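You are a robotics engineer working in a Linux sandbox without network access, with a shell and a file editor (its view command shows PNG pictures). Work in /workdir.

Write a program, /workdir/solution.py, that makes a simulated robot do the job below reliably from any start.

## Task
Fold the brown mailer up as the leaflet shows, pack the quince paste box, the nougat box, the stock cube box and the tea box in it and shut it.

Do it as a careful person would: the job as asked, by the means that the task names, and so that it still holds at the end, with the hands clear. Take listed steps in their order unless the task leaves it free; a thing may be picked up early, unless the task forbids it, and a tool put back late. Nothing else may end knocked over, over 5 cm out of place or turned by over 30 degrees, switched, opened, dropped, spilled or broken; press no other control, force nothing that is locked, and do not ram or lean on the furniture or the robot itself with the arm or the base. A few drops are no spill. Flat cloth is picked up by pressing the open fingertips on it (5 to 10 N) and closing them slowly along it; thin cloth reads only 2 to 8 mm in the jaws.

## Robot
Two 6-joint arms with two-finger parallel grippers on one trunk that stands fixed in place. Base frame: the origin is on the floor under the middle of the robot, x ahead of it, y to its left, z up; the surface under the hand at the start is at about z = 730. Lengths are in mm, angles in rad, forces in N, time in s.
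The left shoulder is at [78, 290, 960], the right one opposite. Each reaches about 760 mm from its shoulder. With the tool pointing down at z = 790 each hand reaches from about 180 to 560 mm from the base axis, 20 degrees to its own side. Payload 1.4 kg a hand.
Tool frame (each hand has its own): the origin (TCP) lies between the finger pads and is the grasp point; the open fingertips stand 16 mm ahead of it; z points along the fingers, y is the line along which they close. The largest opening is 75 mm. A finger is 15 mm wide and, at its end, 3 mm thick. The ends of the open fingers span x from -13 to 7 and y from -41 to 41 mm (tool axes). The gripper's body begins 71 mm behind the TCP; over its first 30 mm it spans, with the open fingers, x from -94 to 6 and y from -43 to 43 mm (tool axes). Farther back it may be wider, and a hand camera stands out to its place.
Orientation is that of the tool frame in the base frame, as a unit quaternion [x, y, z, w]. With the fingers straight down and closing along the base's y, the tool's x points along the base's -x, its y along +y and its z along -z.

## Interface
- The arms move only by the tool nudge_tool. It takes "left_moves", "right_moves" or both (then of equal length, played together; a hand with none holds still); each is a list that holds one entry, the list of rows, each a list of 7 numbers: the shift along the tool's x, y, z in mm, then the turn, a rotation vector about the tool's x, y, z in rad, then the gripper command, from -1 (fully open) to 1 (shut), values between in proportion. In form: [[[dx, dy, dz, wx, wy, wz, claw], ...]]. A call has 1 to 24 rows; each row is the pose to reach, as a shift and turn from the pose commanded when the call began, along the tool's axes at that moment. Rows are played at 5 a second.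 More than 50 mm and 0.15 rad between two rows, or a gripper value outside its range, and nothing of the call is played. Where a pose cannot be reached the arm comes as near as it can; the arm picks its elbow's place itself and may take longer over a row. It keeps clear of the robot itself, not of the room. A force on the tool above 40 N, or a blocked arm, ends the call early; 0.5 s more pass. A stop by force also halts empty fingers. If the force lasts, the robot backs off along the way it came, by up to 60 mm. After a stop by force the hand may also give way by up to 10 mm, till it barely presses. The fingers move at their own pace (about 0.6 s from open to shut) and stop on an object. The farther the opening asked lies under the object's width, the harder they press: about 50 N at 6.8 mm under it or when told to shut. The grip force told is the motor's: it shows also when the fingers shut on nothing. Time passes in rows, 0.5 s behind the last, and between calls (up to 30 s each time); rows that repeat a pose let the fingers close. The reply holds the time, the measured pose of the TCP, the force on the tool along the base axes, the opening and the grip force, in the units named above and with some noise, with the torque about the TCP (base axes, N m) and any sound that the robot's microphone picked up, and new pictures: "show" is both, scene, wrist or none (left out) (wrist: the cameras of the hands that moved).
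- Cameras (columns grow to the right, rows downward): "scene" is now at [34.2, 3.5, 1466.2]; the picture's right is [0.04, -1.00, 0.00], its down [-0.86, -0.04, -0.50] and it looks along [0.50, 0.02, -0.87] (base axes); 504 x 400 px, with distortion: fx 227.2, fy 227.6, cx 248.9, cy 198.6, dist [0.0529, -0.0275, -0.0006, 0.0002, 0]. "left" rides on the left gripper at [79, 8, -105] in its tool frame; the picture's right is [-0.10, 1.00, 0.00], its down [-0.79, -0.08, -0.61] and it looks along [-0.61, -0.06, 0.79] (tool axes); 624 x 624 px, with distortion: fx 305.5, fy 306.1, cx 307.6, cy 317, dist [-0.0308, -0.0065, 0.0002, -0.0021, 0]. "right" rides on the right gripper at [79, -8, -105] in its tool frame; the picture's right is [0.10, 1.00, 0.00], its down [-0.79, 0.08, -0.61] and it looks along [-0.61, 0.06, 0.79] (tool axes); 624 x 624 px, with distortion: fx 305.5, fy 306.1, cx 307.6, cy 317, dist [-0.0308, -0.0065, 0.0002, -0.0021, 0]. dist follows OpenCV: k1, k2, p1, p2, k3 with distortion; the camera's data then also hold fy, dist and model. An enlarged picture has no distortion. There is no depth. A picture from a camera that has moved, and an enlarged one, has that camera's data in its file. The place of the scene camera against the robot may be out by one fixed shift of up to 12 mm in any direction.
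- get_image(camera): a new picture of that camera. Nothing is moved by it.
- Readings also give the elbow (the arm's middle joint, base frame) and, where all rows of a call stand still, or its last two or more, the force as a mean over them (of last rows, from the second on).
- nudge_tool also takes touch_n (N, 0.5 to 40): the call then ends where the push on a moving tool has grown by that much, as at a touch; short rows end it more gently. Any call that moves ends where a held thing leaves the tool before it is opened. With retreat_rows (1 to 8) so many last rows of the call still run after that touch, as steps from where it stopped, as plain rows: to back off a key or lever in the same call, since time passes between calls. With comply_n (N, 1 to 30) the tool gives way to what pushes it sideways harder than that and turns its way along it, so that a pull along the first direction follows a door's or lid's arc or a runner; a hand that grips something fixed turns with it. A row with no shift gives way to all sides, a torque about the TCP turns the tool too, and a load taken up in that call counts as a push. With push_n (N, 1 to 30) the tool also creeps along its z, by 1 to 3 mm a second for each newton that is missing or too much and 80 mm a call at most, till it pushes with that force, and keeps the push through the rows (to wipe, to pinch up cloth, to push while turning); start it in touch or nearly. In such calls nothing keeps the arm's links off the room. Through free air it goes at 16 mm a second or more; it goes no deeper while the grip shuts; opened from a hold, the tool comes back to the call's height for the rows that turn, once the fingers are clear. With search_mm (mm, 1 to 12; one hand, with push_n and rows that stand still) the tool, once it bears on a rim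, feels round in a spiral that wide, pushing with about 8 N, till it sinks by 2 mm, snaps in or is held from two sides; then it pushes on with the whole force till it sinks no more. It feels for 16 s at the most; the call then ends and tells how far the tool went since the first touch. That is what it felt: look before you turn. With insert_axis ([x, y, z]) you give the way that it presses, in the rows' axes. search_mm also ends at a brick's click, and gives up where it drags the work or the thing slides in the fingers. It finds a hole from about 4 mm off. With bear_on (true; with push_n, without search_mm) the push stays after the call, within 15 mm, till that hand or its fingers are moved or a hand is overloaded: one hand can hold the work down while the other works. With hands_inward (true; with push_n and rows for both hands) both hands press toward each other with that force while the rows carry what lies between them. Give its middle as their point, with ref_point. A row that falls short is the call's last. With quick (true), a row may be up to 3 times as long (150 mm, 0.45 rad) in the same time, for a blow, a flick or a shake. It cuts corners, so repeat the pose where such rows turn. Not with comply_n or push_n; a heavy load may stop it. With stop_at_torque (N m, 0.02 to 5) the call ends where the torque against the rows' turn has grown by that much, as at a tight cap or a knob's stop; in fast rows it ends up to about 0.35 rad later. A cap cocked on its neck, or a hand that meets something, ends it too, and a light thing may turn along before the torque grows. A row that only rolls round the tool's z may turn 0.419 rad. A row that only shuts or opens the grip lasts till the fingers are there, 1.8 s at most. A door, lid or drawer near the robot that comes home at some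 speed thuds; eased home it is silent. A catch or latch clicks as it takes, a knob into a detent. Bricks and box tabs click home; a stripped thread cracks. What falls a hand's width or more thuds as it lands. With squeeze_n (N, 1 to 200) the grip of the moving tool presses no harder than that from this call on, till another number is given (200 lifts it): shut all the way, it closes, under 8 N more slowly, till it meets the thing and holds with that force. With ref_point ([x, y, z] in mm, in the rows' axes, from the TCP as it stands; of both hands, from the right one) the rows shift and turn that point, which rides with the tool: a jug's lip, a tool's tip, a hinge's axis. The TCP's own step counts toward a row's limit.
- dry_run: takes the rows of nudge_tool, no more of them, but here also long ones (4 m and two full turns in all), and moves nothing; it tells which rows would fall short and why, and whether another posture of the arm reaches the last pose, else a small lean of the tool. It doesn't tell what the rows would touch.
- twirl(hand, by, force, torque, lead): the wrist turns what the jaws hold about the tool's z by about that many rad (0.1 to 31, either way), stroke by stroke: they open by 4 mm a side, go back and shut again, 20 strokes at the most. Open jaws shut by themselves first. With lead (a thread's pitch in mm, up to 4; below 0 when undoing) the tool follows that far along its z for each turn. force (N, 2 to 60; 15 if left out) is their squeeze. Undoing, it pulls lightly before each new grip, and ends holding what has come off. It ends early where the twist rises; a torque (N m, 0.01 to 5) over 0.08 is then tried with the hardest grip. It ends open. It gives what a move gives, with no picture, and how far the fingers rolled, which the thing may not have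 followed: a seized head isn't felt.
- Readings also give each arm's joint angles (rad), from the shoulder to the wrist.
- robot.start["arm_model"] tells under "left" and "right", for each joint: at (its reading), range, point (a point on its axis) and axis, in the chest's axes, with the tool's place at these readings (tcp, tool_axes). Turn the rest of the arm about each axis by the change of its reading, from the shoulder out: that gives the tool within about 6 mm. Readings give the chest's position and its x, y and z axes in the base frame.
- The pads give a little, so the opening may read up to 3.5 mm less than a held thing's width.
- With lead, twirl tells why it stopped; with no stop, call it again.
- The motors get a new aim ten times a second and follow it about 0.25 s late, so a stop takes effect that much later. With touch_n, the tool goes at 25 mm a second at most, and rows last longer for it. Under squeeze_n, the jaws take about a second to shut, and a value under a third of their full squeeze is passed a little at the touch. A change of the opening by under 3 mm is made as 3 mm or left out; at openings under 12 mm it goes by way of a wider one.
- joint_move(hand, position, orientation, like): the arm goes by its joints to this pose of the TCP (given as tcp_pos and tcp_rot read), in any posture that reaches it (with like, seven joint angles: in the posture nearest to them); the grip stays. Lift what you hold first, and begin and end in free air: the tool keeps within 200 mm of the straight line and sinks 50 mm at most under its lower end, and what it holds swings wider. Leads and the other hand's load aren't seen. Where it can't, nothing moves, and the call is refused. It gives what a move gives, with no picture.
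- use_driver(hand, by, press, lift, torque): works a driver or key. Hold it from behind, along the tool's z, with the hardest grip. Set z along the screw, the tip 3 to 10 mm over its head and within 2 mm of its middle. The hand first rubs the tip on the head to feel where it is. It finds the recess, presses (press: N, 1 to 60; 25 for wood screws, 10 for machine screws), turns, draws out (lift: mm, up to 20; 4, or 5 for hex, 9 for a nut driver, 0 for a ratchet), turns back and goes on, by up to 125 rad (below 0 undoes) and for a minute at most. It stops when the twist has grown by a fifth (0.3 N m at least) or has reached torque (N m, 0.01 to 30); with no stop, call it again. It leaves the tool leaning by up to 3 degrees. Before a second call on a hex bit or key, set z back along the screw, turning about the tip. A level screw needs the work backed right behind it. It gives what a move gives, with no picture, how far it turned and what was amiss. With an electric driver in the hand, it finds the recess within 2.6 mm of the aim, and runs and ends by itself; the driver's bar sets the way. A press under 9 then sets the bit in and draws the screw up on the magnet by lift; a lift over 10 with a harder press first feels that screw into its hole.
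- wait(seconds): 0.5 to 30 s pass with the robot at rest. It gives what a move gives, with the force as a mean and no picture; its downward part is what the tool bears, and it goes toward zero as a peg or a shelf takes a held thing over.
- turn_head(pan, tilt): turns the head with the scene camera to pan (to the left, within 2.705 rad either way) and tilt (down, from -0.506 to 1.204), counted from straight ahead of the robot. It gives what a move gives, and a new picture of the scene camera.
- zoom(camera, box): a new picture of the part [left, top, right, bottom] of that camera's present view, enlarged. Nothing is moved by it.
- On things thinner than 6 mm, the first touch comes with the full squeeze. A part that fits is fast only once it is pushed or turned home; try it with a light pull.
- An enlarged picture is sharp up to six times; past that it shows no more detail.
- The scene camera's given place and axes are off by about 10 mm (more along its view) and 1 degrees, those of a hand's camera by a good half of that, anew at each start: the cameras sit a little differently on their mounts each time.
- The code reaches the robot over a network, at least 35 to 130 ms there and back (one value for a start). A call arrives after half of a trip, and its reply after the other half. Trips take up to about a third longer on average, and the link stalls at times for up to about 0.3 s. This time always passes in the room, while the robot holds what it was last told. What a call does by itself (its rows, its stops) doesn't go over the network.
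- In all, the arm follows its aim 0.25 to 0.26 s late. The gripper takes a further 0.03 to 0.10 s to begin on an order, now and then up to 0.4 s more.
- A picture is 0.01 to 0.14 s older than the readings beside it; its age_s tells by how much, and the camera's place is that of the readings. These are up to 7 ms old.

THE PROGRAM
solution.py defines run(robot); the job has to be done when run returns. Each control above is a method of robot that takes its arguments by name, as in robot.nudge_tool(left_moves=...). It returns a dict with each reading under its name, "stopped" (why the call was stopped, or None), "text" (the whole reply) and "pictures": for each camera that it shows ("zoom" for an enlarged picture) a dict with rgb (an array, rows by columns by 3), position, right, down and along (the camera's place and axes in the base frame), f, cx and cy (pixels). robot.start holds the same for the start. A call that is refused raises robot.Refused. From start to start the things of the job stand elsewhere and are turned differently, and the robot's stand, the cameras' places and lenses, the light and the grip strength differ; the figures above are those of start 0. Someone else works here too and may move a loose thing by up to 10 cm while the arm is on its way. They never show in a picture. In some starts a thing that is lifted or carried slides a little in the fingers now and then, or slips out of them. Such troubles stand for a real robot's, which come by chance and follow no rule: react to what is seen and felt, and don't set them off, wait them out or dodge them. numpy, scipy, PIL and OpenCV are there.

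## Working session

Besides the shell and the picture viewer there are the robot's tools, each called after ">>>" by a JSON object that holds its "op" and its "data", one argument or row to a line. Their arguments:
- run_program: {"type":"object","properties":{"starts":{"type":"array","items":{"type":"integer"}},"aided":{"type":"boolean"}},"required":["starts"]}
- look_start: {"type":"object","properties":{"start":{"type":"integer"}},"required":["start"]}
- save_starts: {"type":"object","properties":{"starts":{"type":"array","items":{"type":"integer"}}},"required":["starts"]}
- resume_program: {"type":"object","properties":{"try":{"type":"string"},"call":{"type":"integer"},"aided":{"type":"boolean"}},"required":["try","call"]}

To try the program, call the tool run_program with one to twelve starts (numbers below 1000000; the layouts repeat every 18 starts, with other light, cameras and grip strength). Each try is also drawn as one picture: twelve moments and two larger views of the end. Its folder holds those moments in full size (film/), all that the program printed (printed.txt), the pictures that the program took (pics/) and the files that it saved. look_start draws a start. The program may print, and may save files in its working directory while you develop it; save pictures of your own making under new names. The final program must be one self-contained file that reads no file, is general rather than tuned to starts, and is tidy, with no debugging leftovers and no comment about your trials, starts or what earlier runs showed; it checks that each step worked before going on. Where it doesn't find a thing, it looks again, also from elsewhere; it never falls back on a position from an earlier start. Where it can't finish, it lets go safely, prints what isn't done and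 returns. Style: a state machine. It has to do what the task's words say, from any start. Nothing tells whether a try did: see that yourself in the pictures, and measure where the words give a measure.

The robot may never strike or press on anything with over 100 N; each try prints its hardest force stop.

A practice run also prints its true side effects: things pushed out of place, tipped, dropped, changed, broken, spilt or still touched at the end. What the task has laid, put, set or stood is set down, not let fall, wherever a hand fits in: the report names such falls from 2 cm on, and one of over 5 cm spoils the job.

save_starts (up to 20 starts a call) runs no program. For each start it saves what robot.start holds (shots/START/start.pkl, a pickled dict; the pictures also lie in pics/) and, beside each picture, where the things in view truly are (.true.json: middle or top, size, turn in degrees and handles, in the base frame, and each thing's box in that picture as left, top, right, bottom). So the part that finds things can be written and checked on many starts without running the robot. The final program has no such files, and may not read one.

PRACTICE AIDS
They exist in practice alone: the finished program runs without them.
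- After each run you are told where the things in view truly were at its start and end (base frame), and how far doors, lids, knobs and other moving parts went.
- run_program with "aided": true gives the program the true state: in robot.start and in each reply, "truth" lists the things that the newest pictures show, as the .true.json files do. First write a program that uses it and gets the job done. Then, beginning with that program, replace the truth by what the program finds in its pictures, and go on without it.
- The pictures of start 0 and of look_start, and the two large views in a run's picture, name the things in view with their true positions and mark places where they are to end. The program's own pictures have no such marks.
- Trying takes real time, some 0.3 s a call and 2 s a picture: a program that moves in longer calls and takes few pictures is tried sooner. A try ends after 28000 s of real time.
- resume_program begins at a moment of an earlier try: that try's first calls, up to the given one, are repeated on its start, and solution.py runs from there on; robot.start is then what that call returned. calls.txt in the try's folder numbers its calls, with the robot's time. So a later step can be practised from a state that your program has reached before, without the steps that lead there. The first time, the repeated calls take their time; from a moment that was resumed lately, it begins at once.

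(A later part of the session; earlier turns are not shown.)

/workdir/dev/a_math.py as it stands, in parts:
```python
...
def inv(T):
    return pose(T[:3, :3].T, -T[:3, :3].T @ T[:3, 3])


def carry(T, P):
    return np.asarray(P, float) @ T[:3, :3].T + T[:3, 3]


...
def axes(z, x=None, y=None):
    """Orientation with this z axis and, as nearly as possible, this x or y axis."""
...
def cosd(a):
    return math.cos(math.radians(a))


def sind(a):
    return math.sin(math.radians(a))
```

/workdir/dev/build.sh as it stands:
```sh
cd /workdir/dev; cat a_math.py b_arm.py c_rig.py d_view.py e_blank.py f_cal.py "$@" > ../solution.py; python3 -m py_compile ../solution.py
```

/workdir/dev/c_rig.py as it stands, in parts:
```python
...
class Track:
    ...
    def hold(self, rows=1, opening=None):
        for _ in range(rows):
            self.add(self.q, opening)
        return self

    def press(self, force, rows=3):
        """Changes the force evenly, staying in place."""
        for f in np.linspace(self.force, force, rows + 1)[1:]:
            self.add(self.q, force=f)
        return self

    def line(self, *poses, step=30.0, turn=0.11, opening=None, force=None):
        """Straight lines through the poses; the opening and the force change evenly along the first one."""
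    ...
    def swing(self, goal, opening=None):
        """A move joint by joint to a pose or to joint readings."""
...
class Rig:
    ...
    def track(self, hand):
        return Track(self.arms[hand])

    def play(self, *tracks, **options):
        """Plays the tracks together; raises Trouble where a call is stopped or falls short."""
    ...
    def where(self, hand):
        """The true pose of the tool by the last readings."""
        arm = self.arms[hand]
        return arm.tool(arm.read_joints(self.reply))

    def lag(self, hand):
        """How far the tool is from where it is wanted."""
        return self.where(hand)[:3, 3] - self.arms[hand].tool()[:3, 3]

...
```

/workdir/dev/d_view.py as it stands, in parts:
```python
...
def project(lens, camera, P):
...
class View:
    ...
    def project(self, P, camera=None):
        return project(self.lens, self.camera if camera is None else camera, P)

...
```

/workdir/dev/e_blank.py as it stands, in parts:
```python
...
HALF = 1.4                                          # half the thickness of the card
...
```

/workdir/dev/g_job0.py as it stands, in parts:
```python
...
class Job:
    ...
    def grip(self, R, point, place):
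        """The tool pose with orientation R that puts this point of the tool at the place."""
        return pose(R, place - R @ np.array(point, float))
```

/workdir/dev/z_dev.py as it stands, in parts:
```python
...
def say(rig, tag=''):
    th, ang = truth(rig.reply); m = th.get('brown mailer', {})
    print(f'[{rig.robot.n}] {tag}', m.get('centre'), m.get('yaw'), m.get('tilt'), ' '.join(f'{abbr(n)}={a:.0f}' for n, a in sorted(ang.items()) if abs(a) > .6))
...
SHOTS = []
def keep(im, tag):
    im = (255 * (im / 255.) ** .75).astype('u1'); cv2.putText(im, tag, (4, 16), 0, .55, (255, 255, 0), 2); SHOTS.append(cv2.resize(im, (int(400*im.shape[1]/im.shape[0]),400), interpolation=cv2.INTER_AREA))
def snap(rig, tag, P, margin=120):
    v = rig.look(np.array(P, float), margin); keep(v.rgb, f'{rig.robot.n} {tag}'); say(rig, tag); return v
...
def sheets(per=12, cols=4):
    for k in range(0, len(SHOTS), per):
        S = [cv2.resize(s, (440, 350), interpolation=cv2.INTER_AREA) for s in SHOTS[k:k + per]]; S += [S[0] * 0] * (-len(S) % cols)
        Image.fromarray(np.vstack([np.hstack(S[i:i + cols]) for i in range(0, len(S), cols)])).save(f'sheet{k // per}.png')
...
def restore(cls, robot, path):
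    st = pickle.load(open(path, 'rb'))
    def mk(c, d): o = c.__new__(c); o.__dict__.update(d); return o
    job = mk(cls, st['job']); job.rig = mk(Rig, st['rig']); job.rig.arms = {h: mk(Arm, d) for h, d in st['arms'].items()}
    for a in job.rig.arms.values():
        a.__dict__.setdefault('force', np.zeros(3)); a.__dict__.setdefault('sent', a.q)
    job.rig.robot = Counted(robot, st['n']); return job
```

>>> {"op": "resume_program", "data": {
  "try": "008_start11",
  "call": 18,
  "aided": true
}}

```text
start 11: the program ran to its end; ended at 280 s after 60 calls; force stops 0; side effects: ob box is still touched; picture: runs/012_start11/film.png
truly, at the start (base frame, mm): brown mailer middle [392.0, 9.0, 731.0], turned -80.0 degrees; quince paste box middle [584.0, 423.0, 739.0], turned 153.0 degrees; brown mailer inside top [396.0, 10.0, 733.0], turned -80.0 degrees; nougat box middle [426.0, -305.0, 739.0], turned -129.0 degrees; stock cube box middle [591.0, 259.0, 739.0], turned -99.0 degrees; tea box middle [580.0, -180.0, 739.0], turned -139.0 degrees; brown mailer left inner wall middle [360.0, 197.0, 731.0], turned to 0.0 degrees (shut 90.0, open 0.0); brown mailer left wall top middle [365.0, 166.0, 731.0], turned to 0.0 degrees (shut 90.0, open 0.0); brown mailer left outer wall middle [370.0, 135.0, 731.0], turned to -0.0 degrees (shut 90.0, open 0.0); brown mailer left front ear middle [289.0, 113.0, 731.0], turned to -0.0 degrees (shut 90.0, open 0.0); brown mailer left back ear middle [454.0, 142.0, 731.0], turned to 0.0 degrees (shut 90.0, open 0.0); brown mailer right front ear middle [330.0, -123.0, 731.0], turned to -0.0 degrees (shut 90.0, open 0.0); brown mailer front wall middle [309.0, -5.0, 731.0], turned to 0.0 degrees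 (shut 90.0, open 0.0); brown mailer right outer wall middle [414.0, -116.0, 731.0], turned to -0.0 degrees (shut 90.0, open 0.0); brown mailer left lid wing middle [541.0, 145.0, 731.0], turned to 0.0 degrees (shut 90.0, open 0.0); brown mailer right wall top middle [419.0, -147.0, 731.0], turned to 0.0 degrees (shut 90.0, open 0.0)
truly, at the end (base frame, mm): brown mailer middle [392.0, 9.0, 731.0], turned -80.0 degrees; quince paste box middle [584.0, 423.0, 739.0], turned 153.0 degrees; brown mailer inside top [396.0, 10.0, 733.0], turned -80.0 degrees; stock cube box middle [591.0, 259.0, 739.0], turned -99.0 degrees; tea box middle [580.0, -180.0, 739.0], turned -139.0 degrees; brown mailer left outer wall middle [370.0, 134.0, 732.0], turned to 0.0 degrees (shut 90.0, open 0.0); brown mailer front wall middle [309.0, -5.0, 732.0], turned to -0.0 degrees (shut 90.0, open 0.0); brown mailer left back ear middle [454.0, 142.0, 732.0], turned to 0.0 degrees (shut 90.0, open 0.0); brown mailer back wall middle [476.0, 24.0, 731.0], turned to 0.0 degrees (shut 90.0, open 0.0); brown mailer right front ear middle [331.0, -123.0, 732.0], turned to -0.0 degrees (shut 90.0, open 0.0); brown mailer left wall top middle [365.0, 166.0, 732.0], turned to -0.0 degrees (shut 90.0, open 0.0); brown mailer left front ear middle [289.0, 113.0, 731.0], turned to 0.0 degrees (shut 90.0, open 0.0); brown mailer left inner wall middle [359.0, 197.0, 732.0], turned to -0.0 degrees (shut 90.0, open 0.0); brown mailer right outer wall middle [414.0, -116.0, 732.0], turned to 0.0 degrees (shut 90.0, open 0.0); brown mailer left lid wing middle [541.0, 145.0, 731.0], turned to 0.0 degrees (shut 90.0, open 0.0); brown mailer lid middle [558.0, 39.0, 732.0], turned to -0.0 degrees (shut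 90.0, open 0.0)
truly, parts that move: brown mailer left inner wall turns from 90 (shut) to 0 (open) degrees: 0 at the start, 0 to 0 on the way, -0 at the end; brown mailer left wall top turns from 90 (shut) to 0 (open) degrees: 0 at the start, 0 to 0 on the way, -0 at the end; brown mailer left outer wall turns from 90 (shut) to 0 (open) degrees: -0 at the start, -0 to -0 on the way, 0 at the end; brown mailer left front ear turns from 90 (shut) to 0 (open) degrees: -0 at the start, -0 to -0 on the way, 0 at the end; brown mailer left back ear turns from 90 (shut) to 0 (open) degrees: 0 at the start, 0 to 0 on the way, 0 at the end; brown mailer right front ear turns from 90 (shut) to 0 (open) degrees: -0 at the start, -0 to -0 on the way, -0 at the end; brown mailer front wall turns from 90 (shut) to 0 (open) degrees: 0 at the start, 0 to 0 on the way, -0 at the end; brown mailer right outer wall turns from 90 (shut) to 0 (open) degrees: -0 at the start, -0 to -0 on the way, 0 at the end
[-5.3  1.6 -0.9] [-0.9, -0.7, 14.2]
above [  51.7 -119.9    8.6] [0.1, -0.9, 0.7] [-5.3  1.5 -0.9] [23] above [392.0, 9.0, 731.0] -80.0 0 
down [  52.8 -122.8    1.8] [0.0, 0.0, 5.7] [-5.3  1.5 -0.9] [25] down [392.0, 9.0, 731.0] -80.0 0 
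push [  49.5 -111.5    4.4] [-6.5, -2.3, 5.2] [-5.2  1.5 -1. ] [27] push [392.0, 9.0, 731.0] -80.0 0 
push [ 39.5 -84.3  13.4] [0.5, -0.6, 0.6] [-5.2  1.5 -0.9] [29] push [392.0, 9.0, 731.0] -80.0 0 
up [ 42.5 -85.6  27.7] [-0.3, 1.0, -0.8] [-5.2  1.5 -0.9] [31] up [392.0, 9.0, 731.0] -80.0 0 
30 [ 48.2 -98.9  28.1] [-0.8, 0.2, -0.7] [-5.2  1.5 -0.9] [33] 30 [392.0, 9.0, 731.0] -80.0 0 
45 [ 49.2 -89.1  33.4] [0.1, 0.3, -0.5] [-5.3  1.4 -0.9] [35] 45 [392.0, 9.0, 731.0] -80.0 0 
rel [  50.8 -116.     9.7] [1.0, 0.6, 0.4] [-5.3  1.4 -0.9] [37] rel [392.0, 9.0, 731.0] -80.0 0 
60 [ 50.3 -75.4  19.3] [-1.2, -1.0, 1.6] [-5.3  1.4 -0.9] [39] 60 [392.0, 9.0, 731.0] -80.0 0 
rel [  50.9 -115.9    9. ] [1.3, 2.6, -1.9] [-5.3  1.4 -0.9] [41] rel [392.0, 9.0, 731.0] -80.0 0 
90 [ 49.8 -57.7  34.6] [-1.4, -0.6, 0.9] [-5.3  1.3 -0.9] [43] 90 [392.0, 9.0, 731.0] -80.0 0 
rel [  51.1 -116.9   18.4] [1.0, 1.7, -1.0] [-5.3  1.3 -0.9] [45] rel [392.0, 9.0, 731.0] -80.0 0 
[47] wait [392.0, 9.0, 731.0] -80.0 0 
pre [  50.7 -122.4   29.9] [0.8, 0.4, 0.7] [-5.4  1.2 -0.9] [50] pre [392.0, 9.0, 731.0] -80.0 0 
105 [ 50.4 -49.4  43.3] [-1.6, -1.7, 0.4] [-5.4  1.1 -0.9] [52] 105 [392.0, 9.0, 731.0] -80.0 0 
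rel [  51.2 -100.5   42.2] [0.4, 1.8, -0.4] [-5.4  1.1 -0.9] [54] rel [392.0, 9.0, 731.0] -80.0 0 
120 [ 50.6 -39.3  39.5] [-0.9, -0.9, 0.3] [-5.4  1.1 -0.9] [56] 120 [392.0, 9.0, 731.0] -80.0 0 
rel [  51.6 -100.    42.4] [1.2, 1.7, -0.9] [-5.4  1.1 -0.9] [58] rel [392.0, 9.0, 731.0] -80.0 0 
135 [ 49.5 -30.3  34.5] [-1.4, -2.5, -0.2] [-5.4  1.1 -0.9] [60] 135 [392.0, 9.0, 731.0] -80.0 0 
rel [  50.7 -101.6   41.8] [1.7, 0.6, 0.4] [-5.4  1.1 -0.9] [62] rel [392.0, 9.0, 731.0] -80.0 0 
150 [ 49.5 -21.6  25.5] [-2.4, -0.7, 0.2] [-5.4  1.1 -0.9] [64] 150 [392.0, 9.0, 731.0] -80.0 0 
rel [  52.1 -100.7   43. ] [1.8, 1.1, -1.3] [-5.1  1.1 -0.8] [66] rel [392.0, 9.0, 731.0] -80.0 0 
170 [ 49.  -18.2  14. ] [-2.1, -0.8, 1.2] [-5.2  1.1 -0.8] [68] 170 [392.0, 9.0, 731.0] -80.0 0 
rel [  52.5 -101.7   43.2] [2.2, 1.3, -0.3] [-5.2  1.1 -0.8] [70] rel [392.0, 9.0, 731.0] -80.0 0 
[72] wait [392.0, 9.0, 731.0] -80.0 0 
[74] wait [392.0, 9.0, 731.0] -80.0 0 
[76] wait [392.0, 9.0, 731.0] -80.0 0 
[78] wait [392.0, 9.0, 731.0] -80.0 0
```

```bash
cd /workdir/dev; cat >> z_dev.py <<'EOF'
def wzoom(rig, hand, tag, P, half=60):
    arm = rig.arms[hand]; lens = {k: v for k, v in dict(f=305.5, cx=307.6, cy=317).items()}
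    c = project(lens, rig.where(hand) @ arm.lens, np.array(P, float))
    rig.reply = rig.robot.zoom(camera=hand, box=[int(c[0] - half), int(c[1] - half * .8), int(c[0] + half), int(c[1] + half * .8)])
    keep(rig.reply['pictures']['zoom']['rgb'], f'{rig.robot.n} {tag}'); say(rig, tag)
EOF
cat > x6.py <<'EOF'
def run(robot):
    job = restore(Job, robot, '/workdir/runs/008_start11/ck_cal.pkl'); rig = job.rig
    try:
        at, way = job.at, job.way
        R = axes(way(0.6, -0.1, -1), x=way(0, -1, 0))
        pin = lambda w: job.grip(R, (0, 0, 16), at(-55, 30, w))
        rig.play(rig.track('left').swing(pin(60), 0).line(pin(12), step=15).hold(2))
        rig.play(rig.track('left').line(pin(3), step=3).press((0,0,-12)).hold(2)); print(rig.lag('left'), rig.reply['left_contact_force'])
        a, W = 68, 50
        R = axes(way(0, cosd(a), -sind(a)), x=way(1, 0, 0)); low = -np.sign(R[2, 1])
        tip = lambda v, w: job.grip(R, (0, low * (W / 2), 16), at(50, v, w))
        arc = lambda th, r: (-56.5 - r * cosd(th), HALF + r * sind(th))
        def go(tag, *P, step=3, pic=True, F=None):
            rig.play(rig.track('right').line(*[tip(*p) for p in P], step=step, force=F).hold(2))
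            T = inv(job.base) @ rig.where('right'); print(tag, carry(T, (0, low * (W / 2), 16)) + [0, 0, HALF], np.array(rig.reply['right_contact_force']) @ job.base[:3,:3], rig.reply['right_gripper_width'], end=' ')
            wzoom(rig, 'right', tag, carry(rig.where('right'), (0, low * (W / 2), 16)), 52)
            if not pic: SHOTS.pop()
        rig.play(rig.track('right').swing(tip(-122, 40), W))
        go('above', (-119, 8), step=12)
        go('down', (-119, 1.5))
        for v in (-116, -113, -110, -107, -104, -101):
            go(f'v{v}', (v, 1.5))
        for w in (4, 7, 11, 16):
            go(f'w{w}', (-101, w))
    finally:
        sheets()
EOF
sh build.sh g_job0.py z_dev.py x6.py
```

```text
(no output)
```

>>> {"op": "resume_program", "data": {
  "try": "008_start11",
  "call": 18,
  "aided": true
}}

```text
start 11: the program ran to its end; ended at 85 s after 27 calls; force stops 0; side effects: ob box is still touched; picture: runs/013_start11/film.png
truly, at the start (base frame, mm): brown mailer middle [392.0, 9.0, 731.0], turned -80.0 degrees; quince paste box middle [584.0, 423.0, 739.0], turned 153.0 degrees; brown mailer inside top [396.0, 10.0, 733.0], turned -80.0 degrees; nougat box middle [426.0, -305.0, 739.0], turned -129.0 degrees; stock cube box middle [591.0, 259.0, 739.0], turned -99.0 degrees; tea box middle [580.0, -180.0, 739.0], turned -139.0 degrees; brown mailer left inner wall middle [360.0, 197.0, 731.0], turned to 0.0 degrees (shut 90.0, open 0.0); brown mailer left wall top middle [365.0, 166.0, 731.0], turned to 0.0 degrees (shut 90.0, open 0.0); brown mailer left outer wall middle [370.0, 135.0, 731.0], turned to -0.0 degrees (shut 90.0, open 0.0); brown mailer left front ear middle [289.0, 113.0, 731.0], turned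 to -0.0 degrees (shut 90.0, open 0.0); brown mailer left back ear middle [454.0, 142.0, 731.0], turned to 0.0 degrees (shut 90.0, open 0.0); brown mailer right front ear middle [330.0, -123.0, 731.0], turned to -0.0 degrees (shut 90.0, open 0.0); brown mailer front wall middle [309.0, -5.0, 731.0], turned to 0.0 degrees (shut 90.0, open 0.0); brown mailer right outer wall middle [414.0, -116.0, 731.0], turned to -0.0 degrees (shut 90.0, open 0.0); brown mailer left lid wing middle [541.0, 145.0, 731.0], turned to 0.0 degrees (shut 90.0, open 0.0); brown mailer right wall top middle [419.0, -147.0, 731.0], turned to 0.0 degrees (shut 90.0, open 0.0)
truly, at the end (base frame, mm): brown mailer middle [392.0, 9.0, 731.0], turned -80.0 degrees; quince paste box middle [584.0, 423.0, 739.0], turned 153.0 degrees; brown mailer inside top [396.0, 10.0, 733.0], turned -80.0 degrees; stock cube box middle [591.0, 259.0, 739.0], turned -99.0 degrees; tea box middle [580.0, -180.0, 739.0], turned -139.0 degrees; brown mailer front wall middle [309.0, -5.0, 732.0], turned to 0.1 degrees (shut 90.0, open 0.0); brown mailer left outer wall middle [370.0, 134.0, 731.0], turned to 0.0 degrees (shut 90.0, open 0.0); brown mailer left back ear middle [454.0, 142.0, 731.0], turned to 0.0 degrees (shut 90.0, open 0.0); brown mailer right front ear middle [331.0, -123.0, 732.0], turned to -0.0 degrees (shut 90.0, open 0.0); brown mailer back wall middle [476.0, 24.0, 731.0], turned to 0.0 degrees (shut 90.0, open 0.0); brown mailer left wall top middle [365.0, 166.0, 732.0], turned to -0.0 degrees (shut 90.0, open 0.0); brown mailer right outer wall middle [414.0, -116.0, 732.0], turned to 0.0 degrees (shut 90.0, open 0.0); brown mailer left front ear middle [289.0, 113.0, 732.0], turned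 to 0.0 degrees (shut 90.0, open 0.0); brown mailer left inner wall middle [359.0, 197.0, 732.0], turned to -0.0 degrees (shut 90.0, open 0.0); brown mailer left lid wing middle [541.0, 145.0, 732.0], turned to 0.0 degrees (shut 90.0, open 0.0); brown mailer lid middle [558.0, 39.0, 732.0], turned to -0.0 degrees (shut 90.0, open 0.0)
truly, parts that move: brown mailer left inner wall turns from 90 (shut) to 0 (open) degrees: 0 at the start, 0 to 0 on the way, -0 at the end; brown mailer left wall top turns from 90 (shut) to 0 (open) degrees: 0 at the start, 0 to 0 on the way, -0 at the end; brown mailer left outer wall turns from 90 (shut) to 0 (open) degrees: -0 at the start, -0 to -0 on the way, 0 at the end; brown mailer left front ear turns from 90 (shut) to 0 (open) degrees: -0 at the start, -0 to -0 on the way, 0 at the end; brown mailer left back ear turns from 90 (shut) to 0 (open) degrees: 0 at the start, 0 to 0 on the way, 0 at the end; brown mailer right front ear turns from 90 (shut) to 0 (open) degrees: -0 at the start, -0 to -0 on the way, -0 at the end; brown mailer front wall turns from 90 (shut) to 0 (open) degrees: 0 at the start, 0 to 0.1 on the way, 0.1 at the end; brown mailer right outer wall turns from 90 (shut) to 0 (open) degrees: -0 at the start, -0 to -0 on the way, 0 at the end
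[-5.3  1.6 -0.9] [-0.9, -0.7, 14.2]
above [  51.1 -119.1    8.7] [0.9 0.1 0.8] 49.9 [23] above [392.0, 9.0, 731.0] -80.0 0 
down [  52.1 -119.8    2.1] [-0.1 -0.4  1.5] 49.9 [25] down [392.0, 9.0, 731.0] -80.0 0 
v-116 [  50.3 -115.9    2. ] [ 0.9 -1.1  0.8] 49.9 [27] v-116 [392.0, 9.0, 731.0] -80.0 0 
v-113 [  50.8 -115.2    2.1] [ 1.8 -2.7  1.1] 49.9 [29] v-113 [392.0, 9.0, 731.0] -80.0 0 
v-110 [  50.8 -114.1    2. ] [ 1.2 -2.7  2.2] 50.2 [31] v-110 [392.0, 9.0, 731.0] -80.0 0 
v-107 [  51.  -113.9    2.2] [ 0.9 -2.6  3.2] 50.2 [33] v-107 [392.0, 9.0, 731.0] -80.0 0 
v-104 [  51.3 -113.6    2.2] [ 0.9 -4.2  4.2] 50.2 [35] v-104 [392.0, 9.0, 731.0] -80.0 0 
v-101 [  51.4 -113.4    2.2] [ 0.3 -5.5  4.9] 50.2 [37] v-101 [392.0, 9.0, 731.0] -80.0 0 
w4 [  51.6 -112.9    2.7] [-0.2 -2.9 -0.6] 50.2 [39] w4 [392.0, 9.0, 731.0] -80.0 0 
w7 [  51.6 -112.8    3. ] [ 0.  -2.2 -0.9] 50.2 [41] w7 [392.0, 9.0, 731.0] -80.0 0 
w11 [  51.6 -112.8    3.6] [-0.8 -2.6 -1.9] 50.2 [43] w11 [392.0, 9.0, 731.0] -80.0 0 
w16 [  48.2 -104.7   12.9] [-0.  -1.4 -2.3] 49.9 [45] w16 [392.0, 9.0, 731.0] -80.0 0
```

View /workdir/runs/013_start11/sheet0.png

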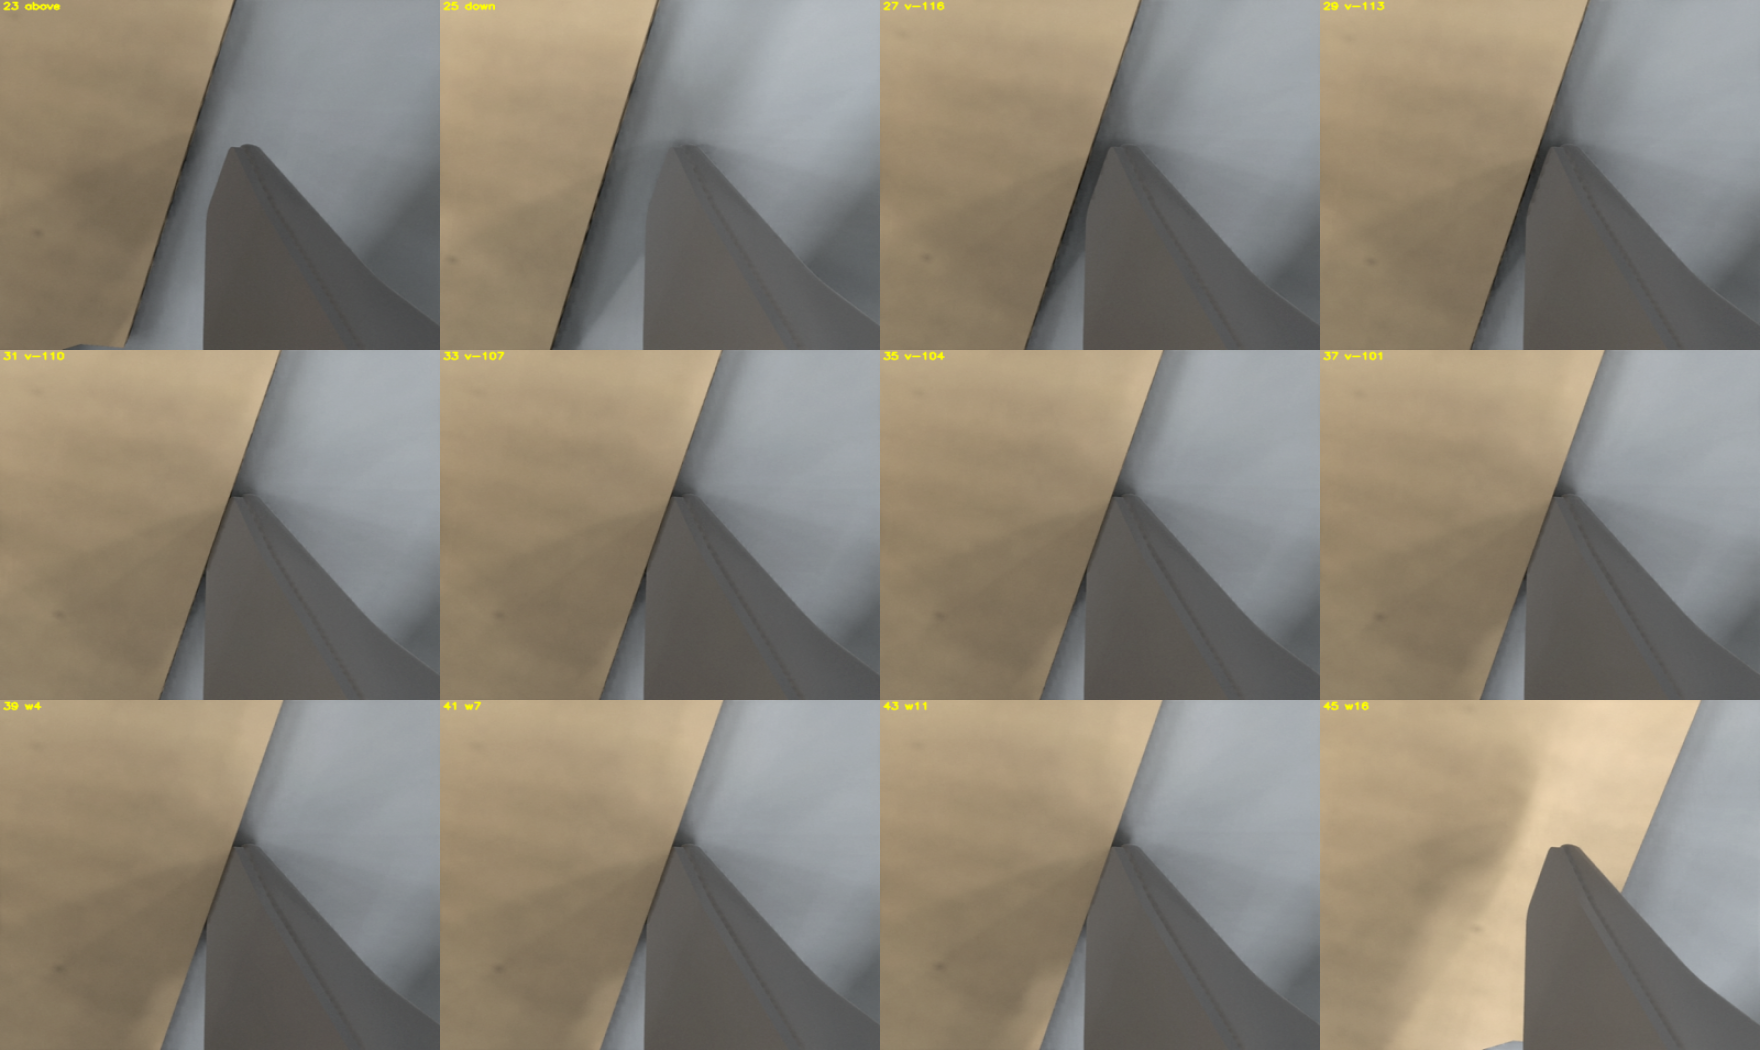

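```bash
cd /workdir/dev; cat > x7.py <<'EOF'
def run(robot):
    job = restore(Job, robot, '/workdir/runs/008_start11/ck_cal.pkl'); rig = job.rig
    try:
        at, way = job.at, job.way
        R = axes(way(0.6, -0.1, -1), x=way(0, -1, 0))
        pin = lambda w: job.grip(R, (0, 0, 16), at(-35, -20, w))
        rig.play(rig.track('left').swing(pin(60), 0).line(pin(12), step=15).hold(2))
        rig.play(rig.track('left').line(pin(3), step=3).press((0,0,-12)).hold(2)); print(rig.lag('left'), rig.reply['left_contact_force'])
        a, W = 60, 40
        R = axes(way(-cosd(a), 0, -sind(a)), x=way(0, -1, 0)); low = -np.sign(R[2, 1])
        tip = lambda u, w: job.grip(R, (0, low * (W / 2), 16), at(u, -80, w))
        arc = lambda th, r: (95 + r * cosd(th), HALF + r * sind(th))
        def go(tag, *P, step=3, pic=False, F=None):
            rig.play(rig.track('right').line(*[tip(*p) for p in P], step=step, force=F).hold(2))
            T = inv(job.base) @ rig.where('right'); print(tag, carry(T, (0, low * (W / 2), 16)) + [0, 0, HALF], np.array(rig.reply['right_contact_force']) @ job.base[:3,:3], end=' ')
            snap(rig, f'{tag}', at(110, -80, 20), 60)
            if not pic: SHOTS.pop()
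        rig.play(rig.track('right').swing(tip(156, 40), W))
        go('above', (153, 8), step=12)
        go('down', (153, 1.5))
        go('push', (135, 1.5), pic=True)
        go('up', (135, 6))
        go('up', (135, 12))
        go('up', (133, 18), pic=True)
        go('30', (125, 12))
        go('rel', (150, 10))
        go('45', (130, 6), (112, 10), pic=True)
        go('rel', (150, 10))
        go('60', (125, 8), (103, 12), pic=True)
        go('rel', (150, 10), pic=True)
        rig.reply = rig.robot.wait(seconds=30); snap(rig, 'wait', at(110, -80, 20), 60); SHOTS.pop()
        rig.play(rig.track('right').line(tip(170, 60)).hold(4, 0)); W = 0
        R = axes(way(-0.15, 0, -1), x=way(0, -1, 0))
        go('pre', (160, 60), (160, 8), step=15)
        go('pre', (125, 8), (110, 25), step=5)
        for th in (90, 105, 120, 135, 150, 170):
            go(f'{th}', (120, 25), *[arc(t - 6, 38) for t in np.linspace(70, th, 6)], step=6, pic=True)
            go('rel', arc(100, 44), (135, 25), step=8)
        rig.reply = rig.robot.wait(seconds=10); snap(rig, 'wait', at(110, -80, 20), 60)
        for k in range(3):
            rig.reply = rig.robot.wait(seconds=30); snap(rig, 'wait', at(110, -80, 20), 60); SHOTS.pop()
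    finally:
        sheets()
EOF
sh build.sh g_job0.py z_dev.py x7.py
```

```text
(no output)
```

>>> {"op": "resume_program", "data": {
  "try": "008_start11",
  "call": 18,
  "aided": true
}}

```text
start 11: the program ran to its end; ended at 283 s after 66 calls; force stops 0; side effects: ob box is still touched; picture: runs/014_start11/film.png
truly, at the start (base frame, mm): brown mailer middle [392.0, 9.0, 731.0], turned -80.0 degrees; quince paste box middle [584.0, 423.0, 739.0], turned 153.0 degrees; brown mailer inside top [396.0, 10.0, 733.0], turned -80.0 degrees; nougat box middle [426.0, -305.0, 739.0], turned -129.0 degrees; stock cube box middle [591.0, 259.0, 739.0], turned -99.0 degrees; tea box middle [580.0, -180.0, 739.0], turned -139.0 degrees; brown mailer left inner wall middle [360.0, 197.0, 731.0], turned to 0.0 degrees (shut 90.0, open 0.0); brown mailer left wall top middle [365.0, 166.0, 731.0], turned to 0.0 degrees (shut 90.0, open 0.0); brown mailer left outer wall middle [370.0, 135.0, 731.0], turned to -0.0 degrees (shut 90.0, open 0.0); brown mailer left front ear middle [289.0, 113.0, 731.0], turned to -0.0 degrees (shut 90.0, open 0.0); brown mailer left back ear middle [454.0, 142.0, 731.0], turned to 0.0 degrees (shut 90.0, open 0.0); brown mailer right front ear middle [330.0, -123.0, 731.0], turned to -0.0 degrees (shut 90.0, open 0.0); brown mailer front wall middle [309.0, -5.0, 731.0], turned to 0.0 degrees (shut 90.0, open 0.0); brown mailer right outer wall middle [414.0, -116.0, 731.0], turned to -0.0 degrees (shut 90.0, open 0.0); brown mailer left lid wing middle [541.0, 145.0, 731.0], turned to 0.0 degrees (shut 90.0, open 0.0); brown mailer right wall top middle [419.0, -147.0, 731.0], turned to 0.0 degrees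 (shut 90.0, open 0.0)
truly, at the end (base frame, mm): brown mailer middle [392.0, 10.0, 731.0], turned -80.0 degrees; quince paste box middle [584.0, 423.0, 739.0], turned 153.0 degrees; brown mailer inside top [396.0, 10.0, 733.0], turned -80.0 degrees; nougat box middle [426.0, -305.0, 739.0], turned -129.0 degrees; stock cube box middle [591.0, 259.0, 739.0], turned -99.0 degrees; tea box middle [580.0, -180.0, 739.0], turned -139.0 degrees; brown mailer right front ear middle [330.0, -123.0, 732.0], turned to 0.0 degrees (shut 90.0, open 0.0); brown mailer front wall middle [308.0, -5.0, 732.0], turned to 0.0 degrees (shut 90.0, open 0.0); brown mailer left outer wall middle [371.0, 135.0, 732.0], turned to 0.0 degrees (shut 90.0, open 0.0); brown mailer right outer wall middle [413.0, -116.0, 732.0], turned to 0.0 degrees (shut 90.0, open 0.0); brown mailer right wall top middle [419.0, -147.0, 732.0], turned to -0.0 degrees (shut 90.0, open 0.0); brown mailer left front ear middle [289.0, 114.0, 732.0], turned to 0.0 degrees (shut 90.0, open 0.0); brown mailer right inner wall middle [424.0, -178.0, 732.0], turned to -0.0 degrees (shut 90.0, open 0.0); brown mailer back wall middle [476.0, 24.0, 732.0], turned to 0.0 degrees (shut 90.0, open 0.0); brown mailer left wall top middle [365.0, 166.0, 732.0], turned to -0.0 degrees (shut 90.0, open 0.0); brown mailer left back ear middle [454.0, 142.0, 732.0], turned to 0.0 degrees (shut 90.0, open 0.0)
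truly, parts that move: brown mailer left inner wall turns from 90 (shut) to 0 (open) degrees: 0 at the start, 0 to 0 on the way, -0 at the end; brown mailer left wall top turns from 90 (shut) to 0 (open) degrees: 0 at the start, 0 to 0 on the way, -0 at the end; brown mailer left outer wall turns from 90 (shut) to 0 (open) degrees: -0 at the start, -0 to -0 on the way, 0 at the end; brown mailer left front ear turns from 90 (shut) to 0 (open) degrees: -0 at the start, -0 to -0 on the way, 0 at the end; brown mailer left back ear turns from 90 (shut) to 0 (open) degrees: 0 at the start, 0 to 0 on the way, 0 at the end; brown mailer right front ear turns from 90 (shut) to 0 (open) degrees: -0 at the start, -0 to 0.2 on the way, 0 at the end; brown mailer front wall turns from 90 (shut) to 0 (open) degrees: 0 at the start, 0 to 0.1 on the way, 0 at the end; brown mailer right outer wall turns from 90 (shut) to 0 (open) degrees: -0 at the start, -0 to -0 on the way, 0 at the end
[-5.   1.9 -0.7] [-0.3, -1.2, 14.4]
above [154.8 -80.6   8.8] [-0.2 -0.7  1.1] [23] above [392.0, 9.0, 731.0] -80.0 0 
down [154.  -80.5   3. ] [ 0.2 -0.4  2.6] [25] down [392.0, 9.0, 731.0] -80.0 0 
push [144.1 -79.8   3.2] [4.5 1.9 3.4] [27] push [392.0, 10.0, 731.0] -80.0 0 
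up [144.4 -82.    3.7] [4.2 1.2 0.1] [29] up [392.0, 10.0, 731.0] -80.0 0 
up [139.  -83.2   9.7] [ 0.4 -0.3 -1. ] [31] up [392.0, 10.0, 731.0] -80.0 0 
up [134.9 -82.2  16.6] [ 1.1  0.4 -2. ] [33] up [392.0, 10.0, 731.0] -80.0 0 
30 [125.7 -77.3  13.2] [ 0.2 -0.1  0.9] [35] 30 [392.0, 10.0, 731.0] -80.0 0 
rel [150.2 -81.8   9.9] [-1.2 -0.3  0. ] [37] rel [392.0, 10.0, 731.0] -80.0 0 
45 [112.2 -78.3   9.2] [ 0.2  0.8 -1.9] [39] 45 [392.0, 10.0, 731.0] -80.0 0 
rel [150.3 -82.8   9.4] [-0.2  0.8 -0.4] [41] rel [392.0, 10.0, 731.0] -80.0 0 
60 [102.7 -77.3  12.7] [ 0.2  1.  -0.6] [43] 60 [392.0, 10.0, 731.0] -80.0 0 
rel [150.4 -83.3   9.1] [-0.9  0.1 -0.2] [45] rel [392.0, 10.0, 731.0] -80.0 0 
[47] wait [392.0, 10.0, 731.0] -80.0 0 
pre [160.7 -81.8   7.5] [ 0.2 -0.4  0.8] [50] pre [392.0, 10.0, 731.0] -80.0 0 
pre [111.  -79.9  23.5] [ 0.3  0.1 -1.3] [52] pre [392.0, 10.0, 731.0] -80.0 0 
90 [ 99.4 -80.8  39.3] [-0.1 -0.4 -0.2] [54] 90 [392.0, 10.0, 731.0] -80.0 0 
rel [136.3 -80.9  25. ] [-0.3 -0.   1.2] [56] rel [392.0, 10.0, 731.0] -80.0 0 
105 [ 88.8 -78.6  38.8] [ 1.1 -1.6  1. ] [58] 105 [392.0, 10.0, 731.0] -80.0 0 
rel [136.6 -82.7  23.7] [-0.4  0.2  0.6] [60] rel [392.0, 10.0, 731.0] -80.0 0 
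120 [ 80.3 -78.6  36.3] [ 1.7 -0.9  1.7] [62] 120 [392.0, 10.0, 731.0] -80.0 0 
rel [135.1 -82.4  24.2] [-1.3  1.   1.2] [64] rel [392.0, 10.0, 731.0] -80.0 0 
135 [ 70.4 -80.8  31.4] [ 1.5 -1.5  1. ] [66] 135 [392.0, 10.0, 731.0] -80.0 0 
rel [136.2 -80.1  24.8] [-0.6 -0.6  1.7] [68] rel [392.0, 10.0, 731.0] -80.0 0 
150 [ 66.2 -78.5  24.9] [ 1.1 -2.4  0.4] [70] 150 [392.0, 10.0, 731.0] -80.0 0 
rel [136.9 -82.4  24.3] [-0.3  0.  -0.2] [72] rel [392.0, 10.0, 731.0] -80.0 0 
170 [ 58.7 -78.4  12.1] [ 1.4 -1.3  1.4] [74] 170 [392.0, 10.0, 731.0] -80.0 0 
rel [135.5 -80.   24.6] [-0.6 -0.5  0.7] [76] rel [392.0, 10.0, 731.0] -80.0 0 
[78] wait [392.0, 10.0, 731.0] -80.0 0 
[80] wait [392.0, 10.0, 731.0] -80.0 0 
[82] wait [392.0, 10.0, 731.0] -80.0 0 
[84] wait [392.0, 10.0, 731.0] -80.0 0
```

```bash
cd /workdir/dev; cat > x8.py <<'EOF'
def run(robot):
    job = restore(Job, robot, '/workdir/runs/008_start11/ck_cal.pkl'); rig = job.rig
    try:
        at, way = job.at, job.way
        R = axes(way(0.6, -0.1, -1), x=way(0, -1, 0))
        pin = lambda w: job.grip(R, (0, 0, 16), at(-55, 20, w))
        rig.play(rig.track('left').swing(pin(60), 0).line(pin(12), step=15).hold(2))
        rig.play(rig.track('left').line(pin(3), step=3).press((0,0,-18)).hold(2)); print(rig.lag('left'), rig.reply['left_contact_force'])
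        for what, a, W, H in (('ear', 80, 60, 5), ('ear', 70, 50, 8), ('ear', 50, 40, 8), ('ear', 42, 40, 10), ('wall', 80, 60, 8), ('wall', 68, 60, 10)):
            print('=====', what, a, W, H)
            e, out, xdir = ((147.2, -80), np.array([1., 0]), (0, -1, 0)) if what == 'ear' else ((50, -112.9), np.array([0., -1]), (1, 0, 0))
            R = axes(way(*(-out * cosd(a)), -sind(a)), x=way(*xdir)); low = -np.sign(R[2, 1])
            tip = lambda d, w: job.grip(R, (0, low * (W / 2), 16), at(*(e + out * d), w + 3 * cosd(a)))
            push = lambda h, up: way(*(-out * h), up)
            def go(tag, *P, step=3, pic=False, F=None, rows=0, hold=2):
                t = rig.track('right').line(*[tip(*p) for p in P], step=step, force=None if rows else F)
                if rows: t.press(F, rows)
                rig.play(t.hold(hold))
                T = inv(job.base) @ rig.where('right'); p = carry(T, (0, low * (W / 2), 16)) + [0, 0, HALF]; f = np.array(rig.reply['right_contact_force']) @ job.base[:3,:3]
                print(tag, 'd,w', np.array([(p[:2] - e) @ out, p[2] - 3 * cosd(a)]), 'H,V', np.array([f[:2] @ out, f[2]]), end=' ')
                if pic: snap(rig, f'{what} {a} {tag}', at(*e, 10), 50)
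                else: print()
            rig.play(rig.track('right').swing(tip(10, 40), W))
            go('above', (6, 7), step=12)
            go('down', (6, 0))
            go('butt', (-7, 0))
            go('load', (-1, 0), F=push(H, -2), step=2)
            go('unload', F=push(H, 1.0), rows=2, pic=True)
            go('up', (-1, 6), hold=0, pic=True)
            go('up', (-3, 14), hold=0, pic=True)
            go('off', F=push(0, 0), rows=3)
            go('out', (15, 20), step=6, pic=True); SHOTS.pop()
            rig.play(rig.track('right').line(tip(15, 50)))
    finally:
        sheets()
EOF
sh build.sh g_job0.py z_dev.py x8.py
```

```text
(no output)
```

>>> {"op": "resume_program", "data": {
  "try": "008_start11",
  "call": 18,
  "aided": true
}}

```text
start 11: the program ran to its end; ended at 164 s after 92 calls; force stops 0; side effects: ob box is still touched; picture: runs/015_start11/film.png
truly, at the start (base frame, mm): brown mailer middle [392.0, 9.0, 731.0], turned -80.0 degrees; quince paste box middle [584.0, 423.0, 739.0], turned 153.0 degrees; brown mailer inside top [396.0, 10.0, 733.0], turned -80.0 degrees; nougat box middle [426.0, -305.0, 739.0], turned -129.0 degrees; stock cube box middle [591.0, 259.0, 739.0], turned -99.0 degrees; tea box middle [580.0, -180.0, 739.0], turned -139.0 degrees; brown mailer left inner wall middle [360.0, 197.0, 731.0], turned to 0.0 degrees (shut 90.0, open 0.0); brown mailer left wall top middle [365.0, 166.0, 731.0], turned to 0.0 degrees (shut 90.0, open 0.0); brown mailer left outer wall middle [370.0, 135.0, 731.0], turned to -0.0 degrees (shut 90.0, open 0.0); brown mailer left front ear middle [289.0, 113.0, 731.0], turned to -0.0 degrees (shut 90.0, open 0.0); brown mailer left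 back ear middle [454.0, 142.0, 731.0], turned to 0.0 degrees (shut 90.0, open 0.0); brown mailer right front ear middle [330.0, -123.0, 731.0], turned to -0.0 degrees (shut 90.0, open 0.0); brown mailer front wall middle [309.0, -5.0, 731.0], turned to 0.0 degrees (shut 90.0, open 0.0); brown mailer right outer wall middle [414.0, -116.0, 731.0], turned to -0.0 degrees (shut 90.0, open 0.0); brown mailer left lid wing middle [541.0, 145.0, 731.0], turned to 0.0 degrees (shut 90.0, open 0.0); brown mailer right wall top middle [419.0, -147.0, 731.0], turned to 0.0 degrees (shut 90.0, open 0.0)
truly, at the end (base frame, mm): brown mailer middle [388.0, 13.0, 731.0], turned -83.0 degrees; quince paste box middle [584.0, 423.0, 739.0], turned 153.0 degrees; brown mailer inside top [392.0, 14.0, 733.0], turned -83.0 degrees; nougat box middle [426.0, -305.0, 739.0], turned -129.0 degrees; stock cube box middle [591.0, 259.0, 739.0], turned -99.0 degrees; tea box middle [580.0, -180.0, 739.0], turned -139.0 degrees; brown mailer left outer wall middle [373.0, 139.0, 731.0], turned to 0.0 degrees (shut 90.0, open 0.0); brown mailer left back ear middle [457.0, 142.0, 732.0], turned to 0.0 degrees (shut 90.0, open 0.0); brown mailer back wall middle [472.0, 23.0, 732.0], turned to 0.1 degrees (shut 90.0, open 0.0); brown mailer front wall middle [304.0, 3.0, 732.0], turned to 0.0 degrees (shut 90.0, open 0.0); brown mailer left wall top middle [369.0, 171.0, 732.0], turned to -0.0 degrees (shut 90.0, open 0.0); brown mailer right front ear middle [319.0, -116.0, 732.0], turned to 0.0 degrees (shut 90.0, open 0.0); brown mailer left front ear middle [291.0, 122.0, 732.0], turned to 0.0 degrees (shut 90.0, open 0.0); brown mailer left inner wall middle [365.0, 202.0, 732.0],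 turned to -0.0 degrees (shut 90.0, open 0.0); brown mailer right outer wall middle [403.0, -113.0, 732.0], turned to 0.8 degrees (shut 90.0, open 0.0); brown mailer right wall top middle [407.0, -145.0, 732.0], turned to -0.1 degrees (shut 90.0, open 0.0)
truly, parts that move: brown mailer left inner wall turns from 90 (shut) to 0 (open) degrees: 0 at the start, 0 to 0 on the way, -0 at the end; brown mailer left wall top turns from 90 (shut) to 0 (open) degrees: 0 at the start, 0 to 0 on the way, -0 at the end; brown mailer left outer wall turns from 90 (shut) to 0 (open) degrees: -0 at the start, -0 to -0 on the way, 0 at the end; brown mailer left front ear turns from 90 (shut) to 0 (open) degrees: -0 at the start, -0 to -0 on the way, 0 at the end; brown mailer left back ear turns from 90 (shut) to 0 (open) degrees: 0 at the start, 0 to 0 on the way, 0 at the end; brown mailer right front ear turns from 90 (shut) to 0 (open) degrees: -0 at the start, -0 to 14.8 on the way, 0 at the end; brown mailer front wall turns from 90 (shut) to 0 (open) degrees: 0 at the start, 0 to 0.3 on the way, 0 at the end; brown mailer right outer wall turns from 90 (shut) to 0 (open) degrees: -0 at the start, -0 to 0.8 on the way, 0.8 at the end
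ar 70 up [391.0, 10.0, 731.0] -81.0 0 Rfe=6
up d,w [-7.6 16.1] H,V [ 6.3 -2.4] [46] ear 70 up [391.0, 10.0, 731.0] -81.0 0 Rfe=15
off d,w [-0.7 13.6] H,V [-0.1  0. ] 
out d,w [16.4 17.7] H,V [-0.5 -1. ] [49] ear 70 out [391.0, 10.0, 731.0] -81.0 0 
===== ear 50 40 8
above d,w [6.8 5.3] H,V [-0.1  0.6] 
down d,w [7.1 1.3] H,V [0.6 2.2] 
butt d,w [-2.9  1.7] H,V [3.5 3.5] 
load d,w [-5.8  2.1] H,V [5.  0.8] 
unload d,w [-7.3  4.2] H,V [ 6.  -1.6] [57] ear 50 unload [390.0, 11.0, 731.0] -82.0 0 Rfe=1
up d,w [-25.7  19.7] H,V [ 0.2 -2.4] [59] ear 50 up [390.0, 11.0, 731.0] -82.0 0 
up d,w [-27.9  27.2] H,V [ 1.1 -2.4] [61] ear 50 up [390.0, 11.0, 731.0] -82.0 0 
off d,w [-3.5 14.2] H,V [-0.2  0.3] 
out d,w [13.3 20. ] H,V [-0.2 -1.3] [64] ear 50 out [390.0, 11.0, 731.0] -82.0 0 
===== ear 42 40 10
above d,w [6.4 6.6] H,V [0.9 0.8] 
down d,w [6.3 1.3] H,V [1.2 3.6] 
butt d,w [-2.9  1.8] H,V [1.8 0.8] 
load d,w [-9.6  2.5] H,V [5.4 1.7] 
unload d,w [-11.1   4.8] H,V [ 6.5 -1.5] [72] ear 42 unload [387.0, 13.0, 731.0] -83.0 0 Rfe=1 Router=1
up d,w [-29.9  23. ] H,V [-0.8 -0.5] [74] ear 42 up [387.0, 13.0, 731.0] -83.0 0 Router=1
up d,w [-31.2  31.6] H,V [ 0.3 -0.6] [76] ear 42 up [387.0, 13.0, 731.0] -83.0 0 Router=1
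off d,w [-4.  12.3] H,V [ 0.2 -0.9] 
out d,w [13.4 20.1] H,V [-0.7 -1.4] [79] ear 42 out [387.0, 13.0, 731.0] -83.0 0 Router=1
===== wall 80 60 8
above d,w [5.9 6.9] H,V [0.1 1.3] 
down d,w [5.5 3.8] H,V [0.7 4.4] 
butt d,w [4.3 3.8] H,V [3.6 3.7] 
load d,w [-53.   11.3] H,V [-0.8 -1.5] 
unload d,w [-59.5  17.3] H,V [ 0. -1.] [87] wall 80 unload [387.0, 13.0, 731.0] -83.0 0 Router=1
up d,w [-59.4  23.9] H,V [-0.8 -2.2] [89] wall 80 up [387.0, 13.0, 731.0] -83.0 0 Router=1
up d,w [-58.5  30.4] H,V [-0.9 -1.7] [91] wall 80 up [387.0, 13.0, 731.0] -83.0 0 Router=1
off d,w [-0.6 15.7] H,V [0.3 1.4] 
out d,w [19.1 19.1] H,V [-2.  -1.3] [94] wall 80 out [387.0, 13.0, 731.0] -83.0 0 Router=1
===== wall 68 60 10
above d,w [8.2 7.6] H,V [0.2 1.7] 
down d,w [8.4 2.4] H,V [2.1 4.2] 
butt d,w [7.  2.7] H,V [5.4 6.2] 
load d,w [-52.   20.8] H,V [ 0.5 -1.6] 
unload d,w [-62.3  29.1] H,V [-0.6 -0.6] [102] wall 68 unload [388.0, 13.0, 731.0] -83.0 0 Router=1
up d,w [-60.6  33.9] H,V [-0.1 -1.4] [104] wall 68 up [388.0, 13.0, 731.0] -83.0 0 Router=1
up d,w [-61.6  42.2] H,V [ 1.  -2.2] [106] wall 68 up [388.0, 13.0, 731.0] -83.0 0 Router=1
off d,w [-1.6 13.4] H,V [-0.   2.1] 
out d,w [16.5 18.7] H,V [-1.8 -0.7] [109] wall 68 out [388.0, 13.0, 731.0] -83.0 0 Router=1
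```

```bash
cd /workdir; head -32 runs/015_start11/printed.txt
```

```text
[-5.7  2.6 -2.1] [0.2, -1.3, 20.4]
===== ear 80 60 5
above d,w [8.2 7. ] H,V [-0.2  1. ] 
down d,w [7.2 1.4] H,V [0.8 3. ] 
butt d,w [-2.5  1.6] H,V [2.1 0.4] 
load d,w [-3.3  1.1] H,V [4.5 5.1] 
unload d,w [-4.   2.4] H,V [ 3.7 -0.3] [27] ear 80 unload [392.0, 10.0, 731.0] -80.0 0 
up d,w [-4.1  7.1] H,V [ 4.2 -1.6] [29] ear 80 up [392.0, 10.0, 731.0] -80.0 0 Rfe=5
up d,w [-5.5 14.3] H,V [ 3.4 -1.3] [31] ear 80 up [392.0, 10.0, 731.0] -80.0 0 Rfe=14
off d,w [ 0.6 12.4] H,V [ 0.8 -0.9] 
out d,w [17.2 18. ] H,V [-0.7 -2.1] [34] ear 80 out [392.0, 10.0, 731.0] -80.0 0 
===== ear 70 50 8
above d,w [6.1 5.8] H,V [0.4 1.2] 
down d,w [6.  1.4] H,V [1.2 3.4] 
butt d,w [-2.3  1.6] H,V [2.5 1.6] 
load d,w [-4.4  1.9] H,V [7. 3.] 
unload d,w [-5.5  2.5] H,V [ 5.4 -0.4] [42] ear 70 unload [391.0, 10.0, 731.0] -81.0 0 
up d,w [-5.8  7.8] H,V [ 6.7 -1.2] [44] ear 70 up [391.0, 10.0, 731.0] -81.0 0 Rfe=6
up d,w [-7.6 16.1] H,V [ 6.3 -2.4] [46] ear 70 up [391.0, 10.0, 731.0] -81.0 0 Rfe=15
off d,w [-0.7 13.6] H,V [-0.1  0. ] 
out d,w [16.4 17.7] H,V [-0.5 -1. ] [49] ear 70 out [391.0, 10.0, 731.0] -81.0 0 
===== ear 50 40 8
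above d,w [6.8 5.3] H,V [-0.1  0.6] 
down d,w [7.1 1.3] H,V [0.6 2.2] 
butt d,w [-2.9  1.7] H,V [3.5 3.5] 
load d,w [-5.8  2.1] H,V [5.  0.8] 
unload d,w [-7.3  4.2] H,V [ 6.  -1.6] [57] ear 50 unload [390.0, 11.0, 731.0] -82.0 0 Rfe=1
up d,w [-25.7  19.7] H,V [ 0.2 -2.4] [59] ear 50 up [390.0, 11.0, 731.0] -82.0 0 
up d,w [-27.9  27.2] H,V [ 1.1 -2.4] [61] ear 50 up [390.0, 11.0, 731.0] -82.0 0 
off d,w [-3.5 14.2] H,V [-0.2  0.3] 
out d,w [13.3 20. ] H,V [-0.2 -1.3] [64] ear 50 out [390.0, 11.0, 731.0] -82.0 0 
===== ear 42 40 10
```

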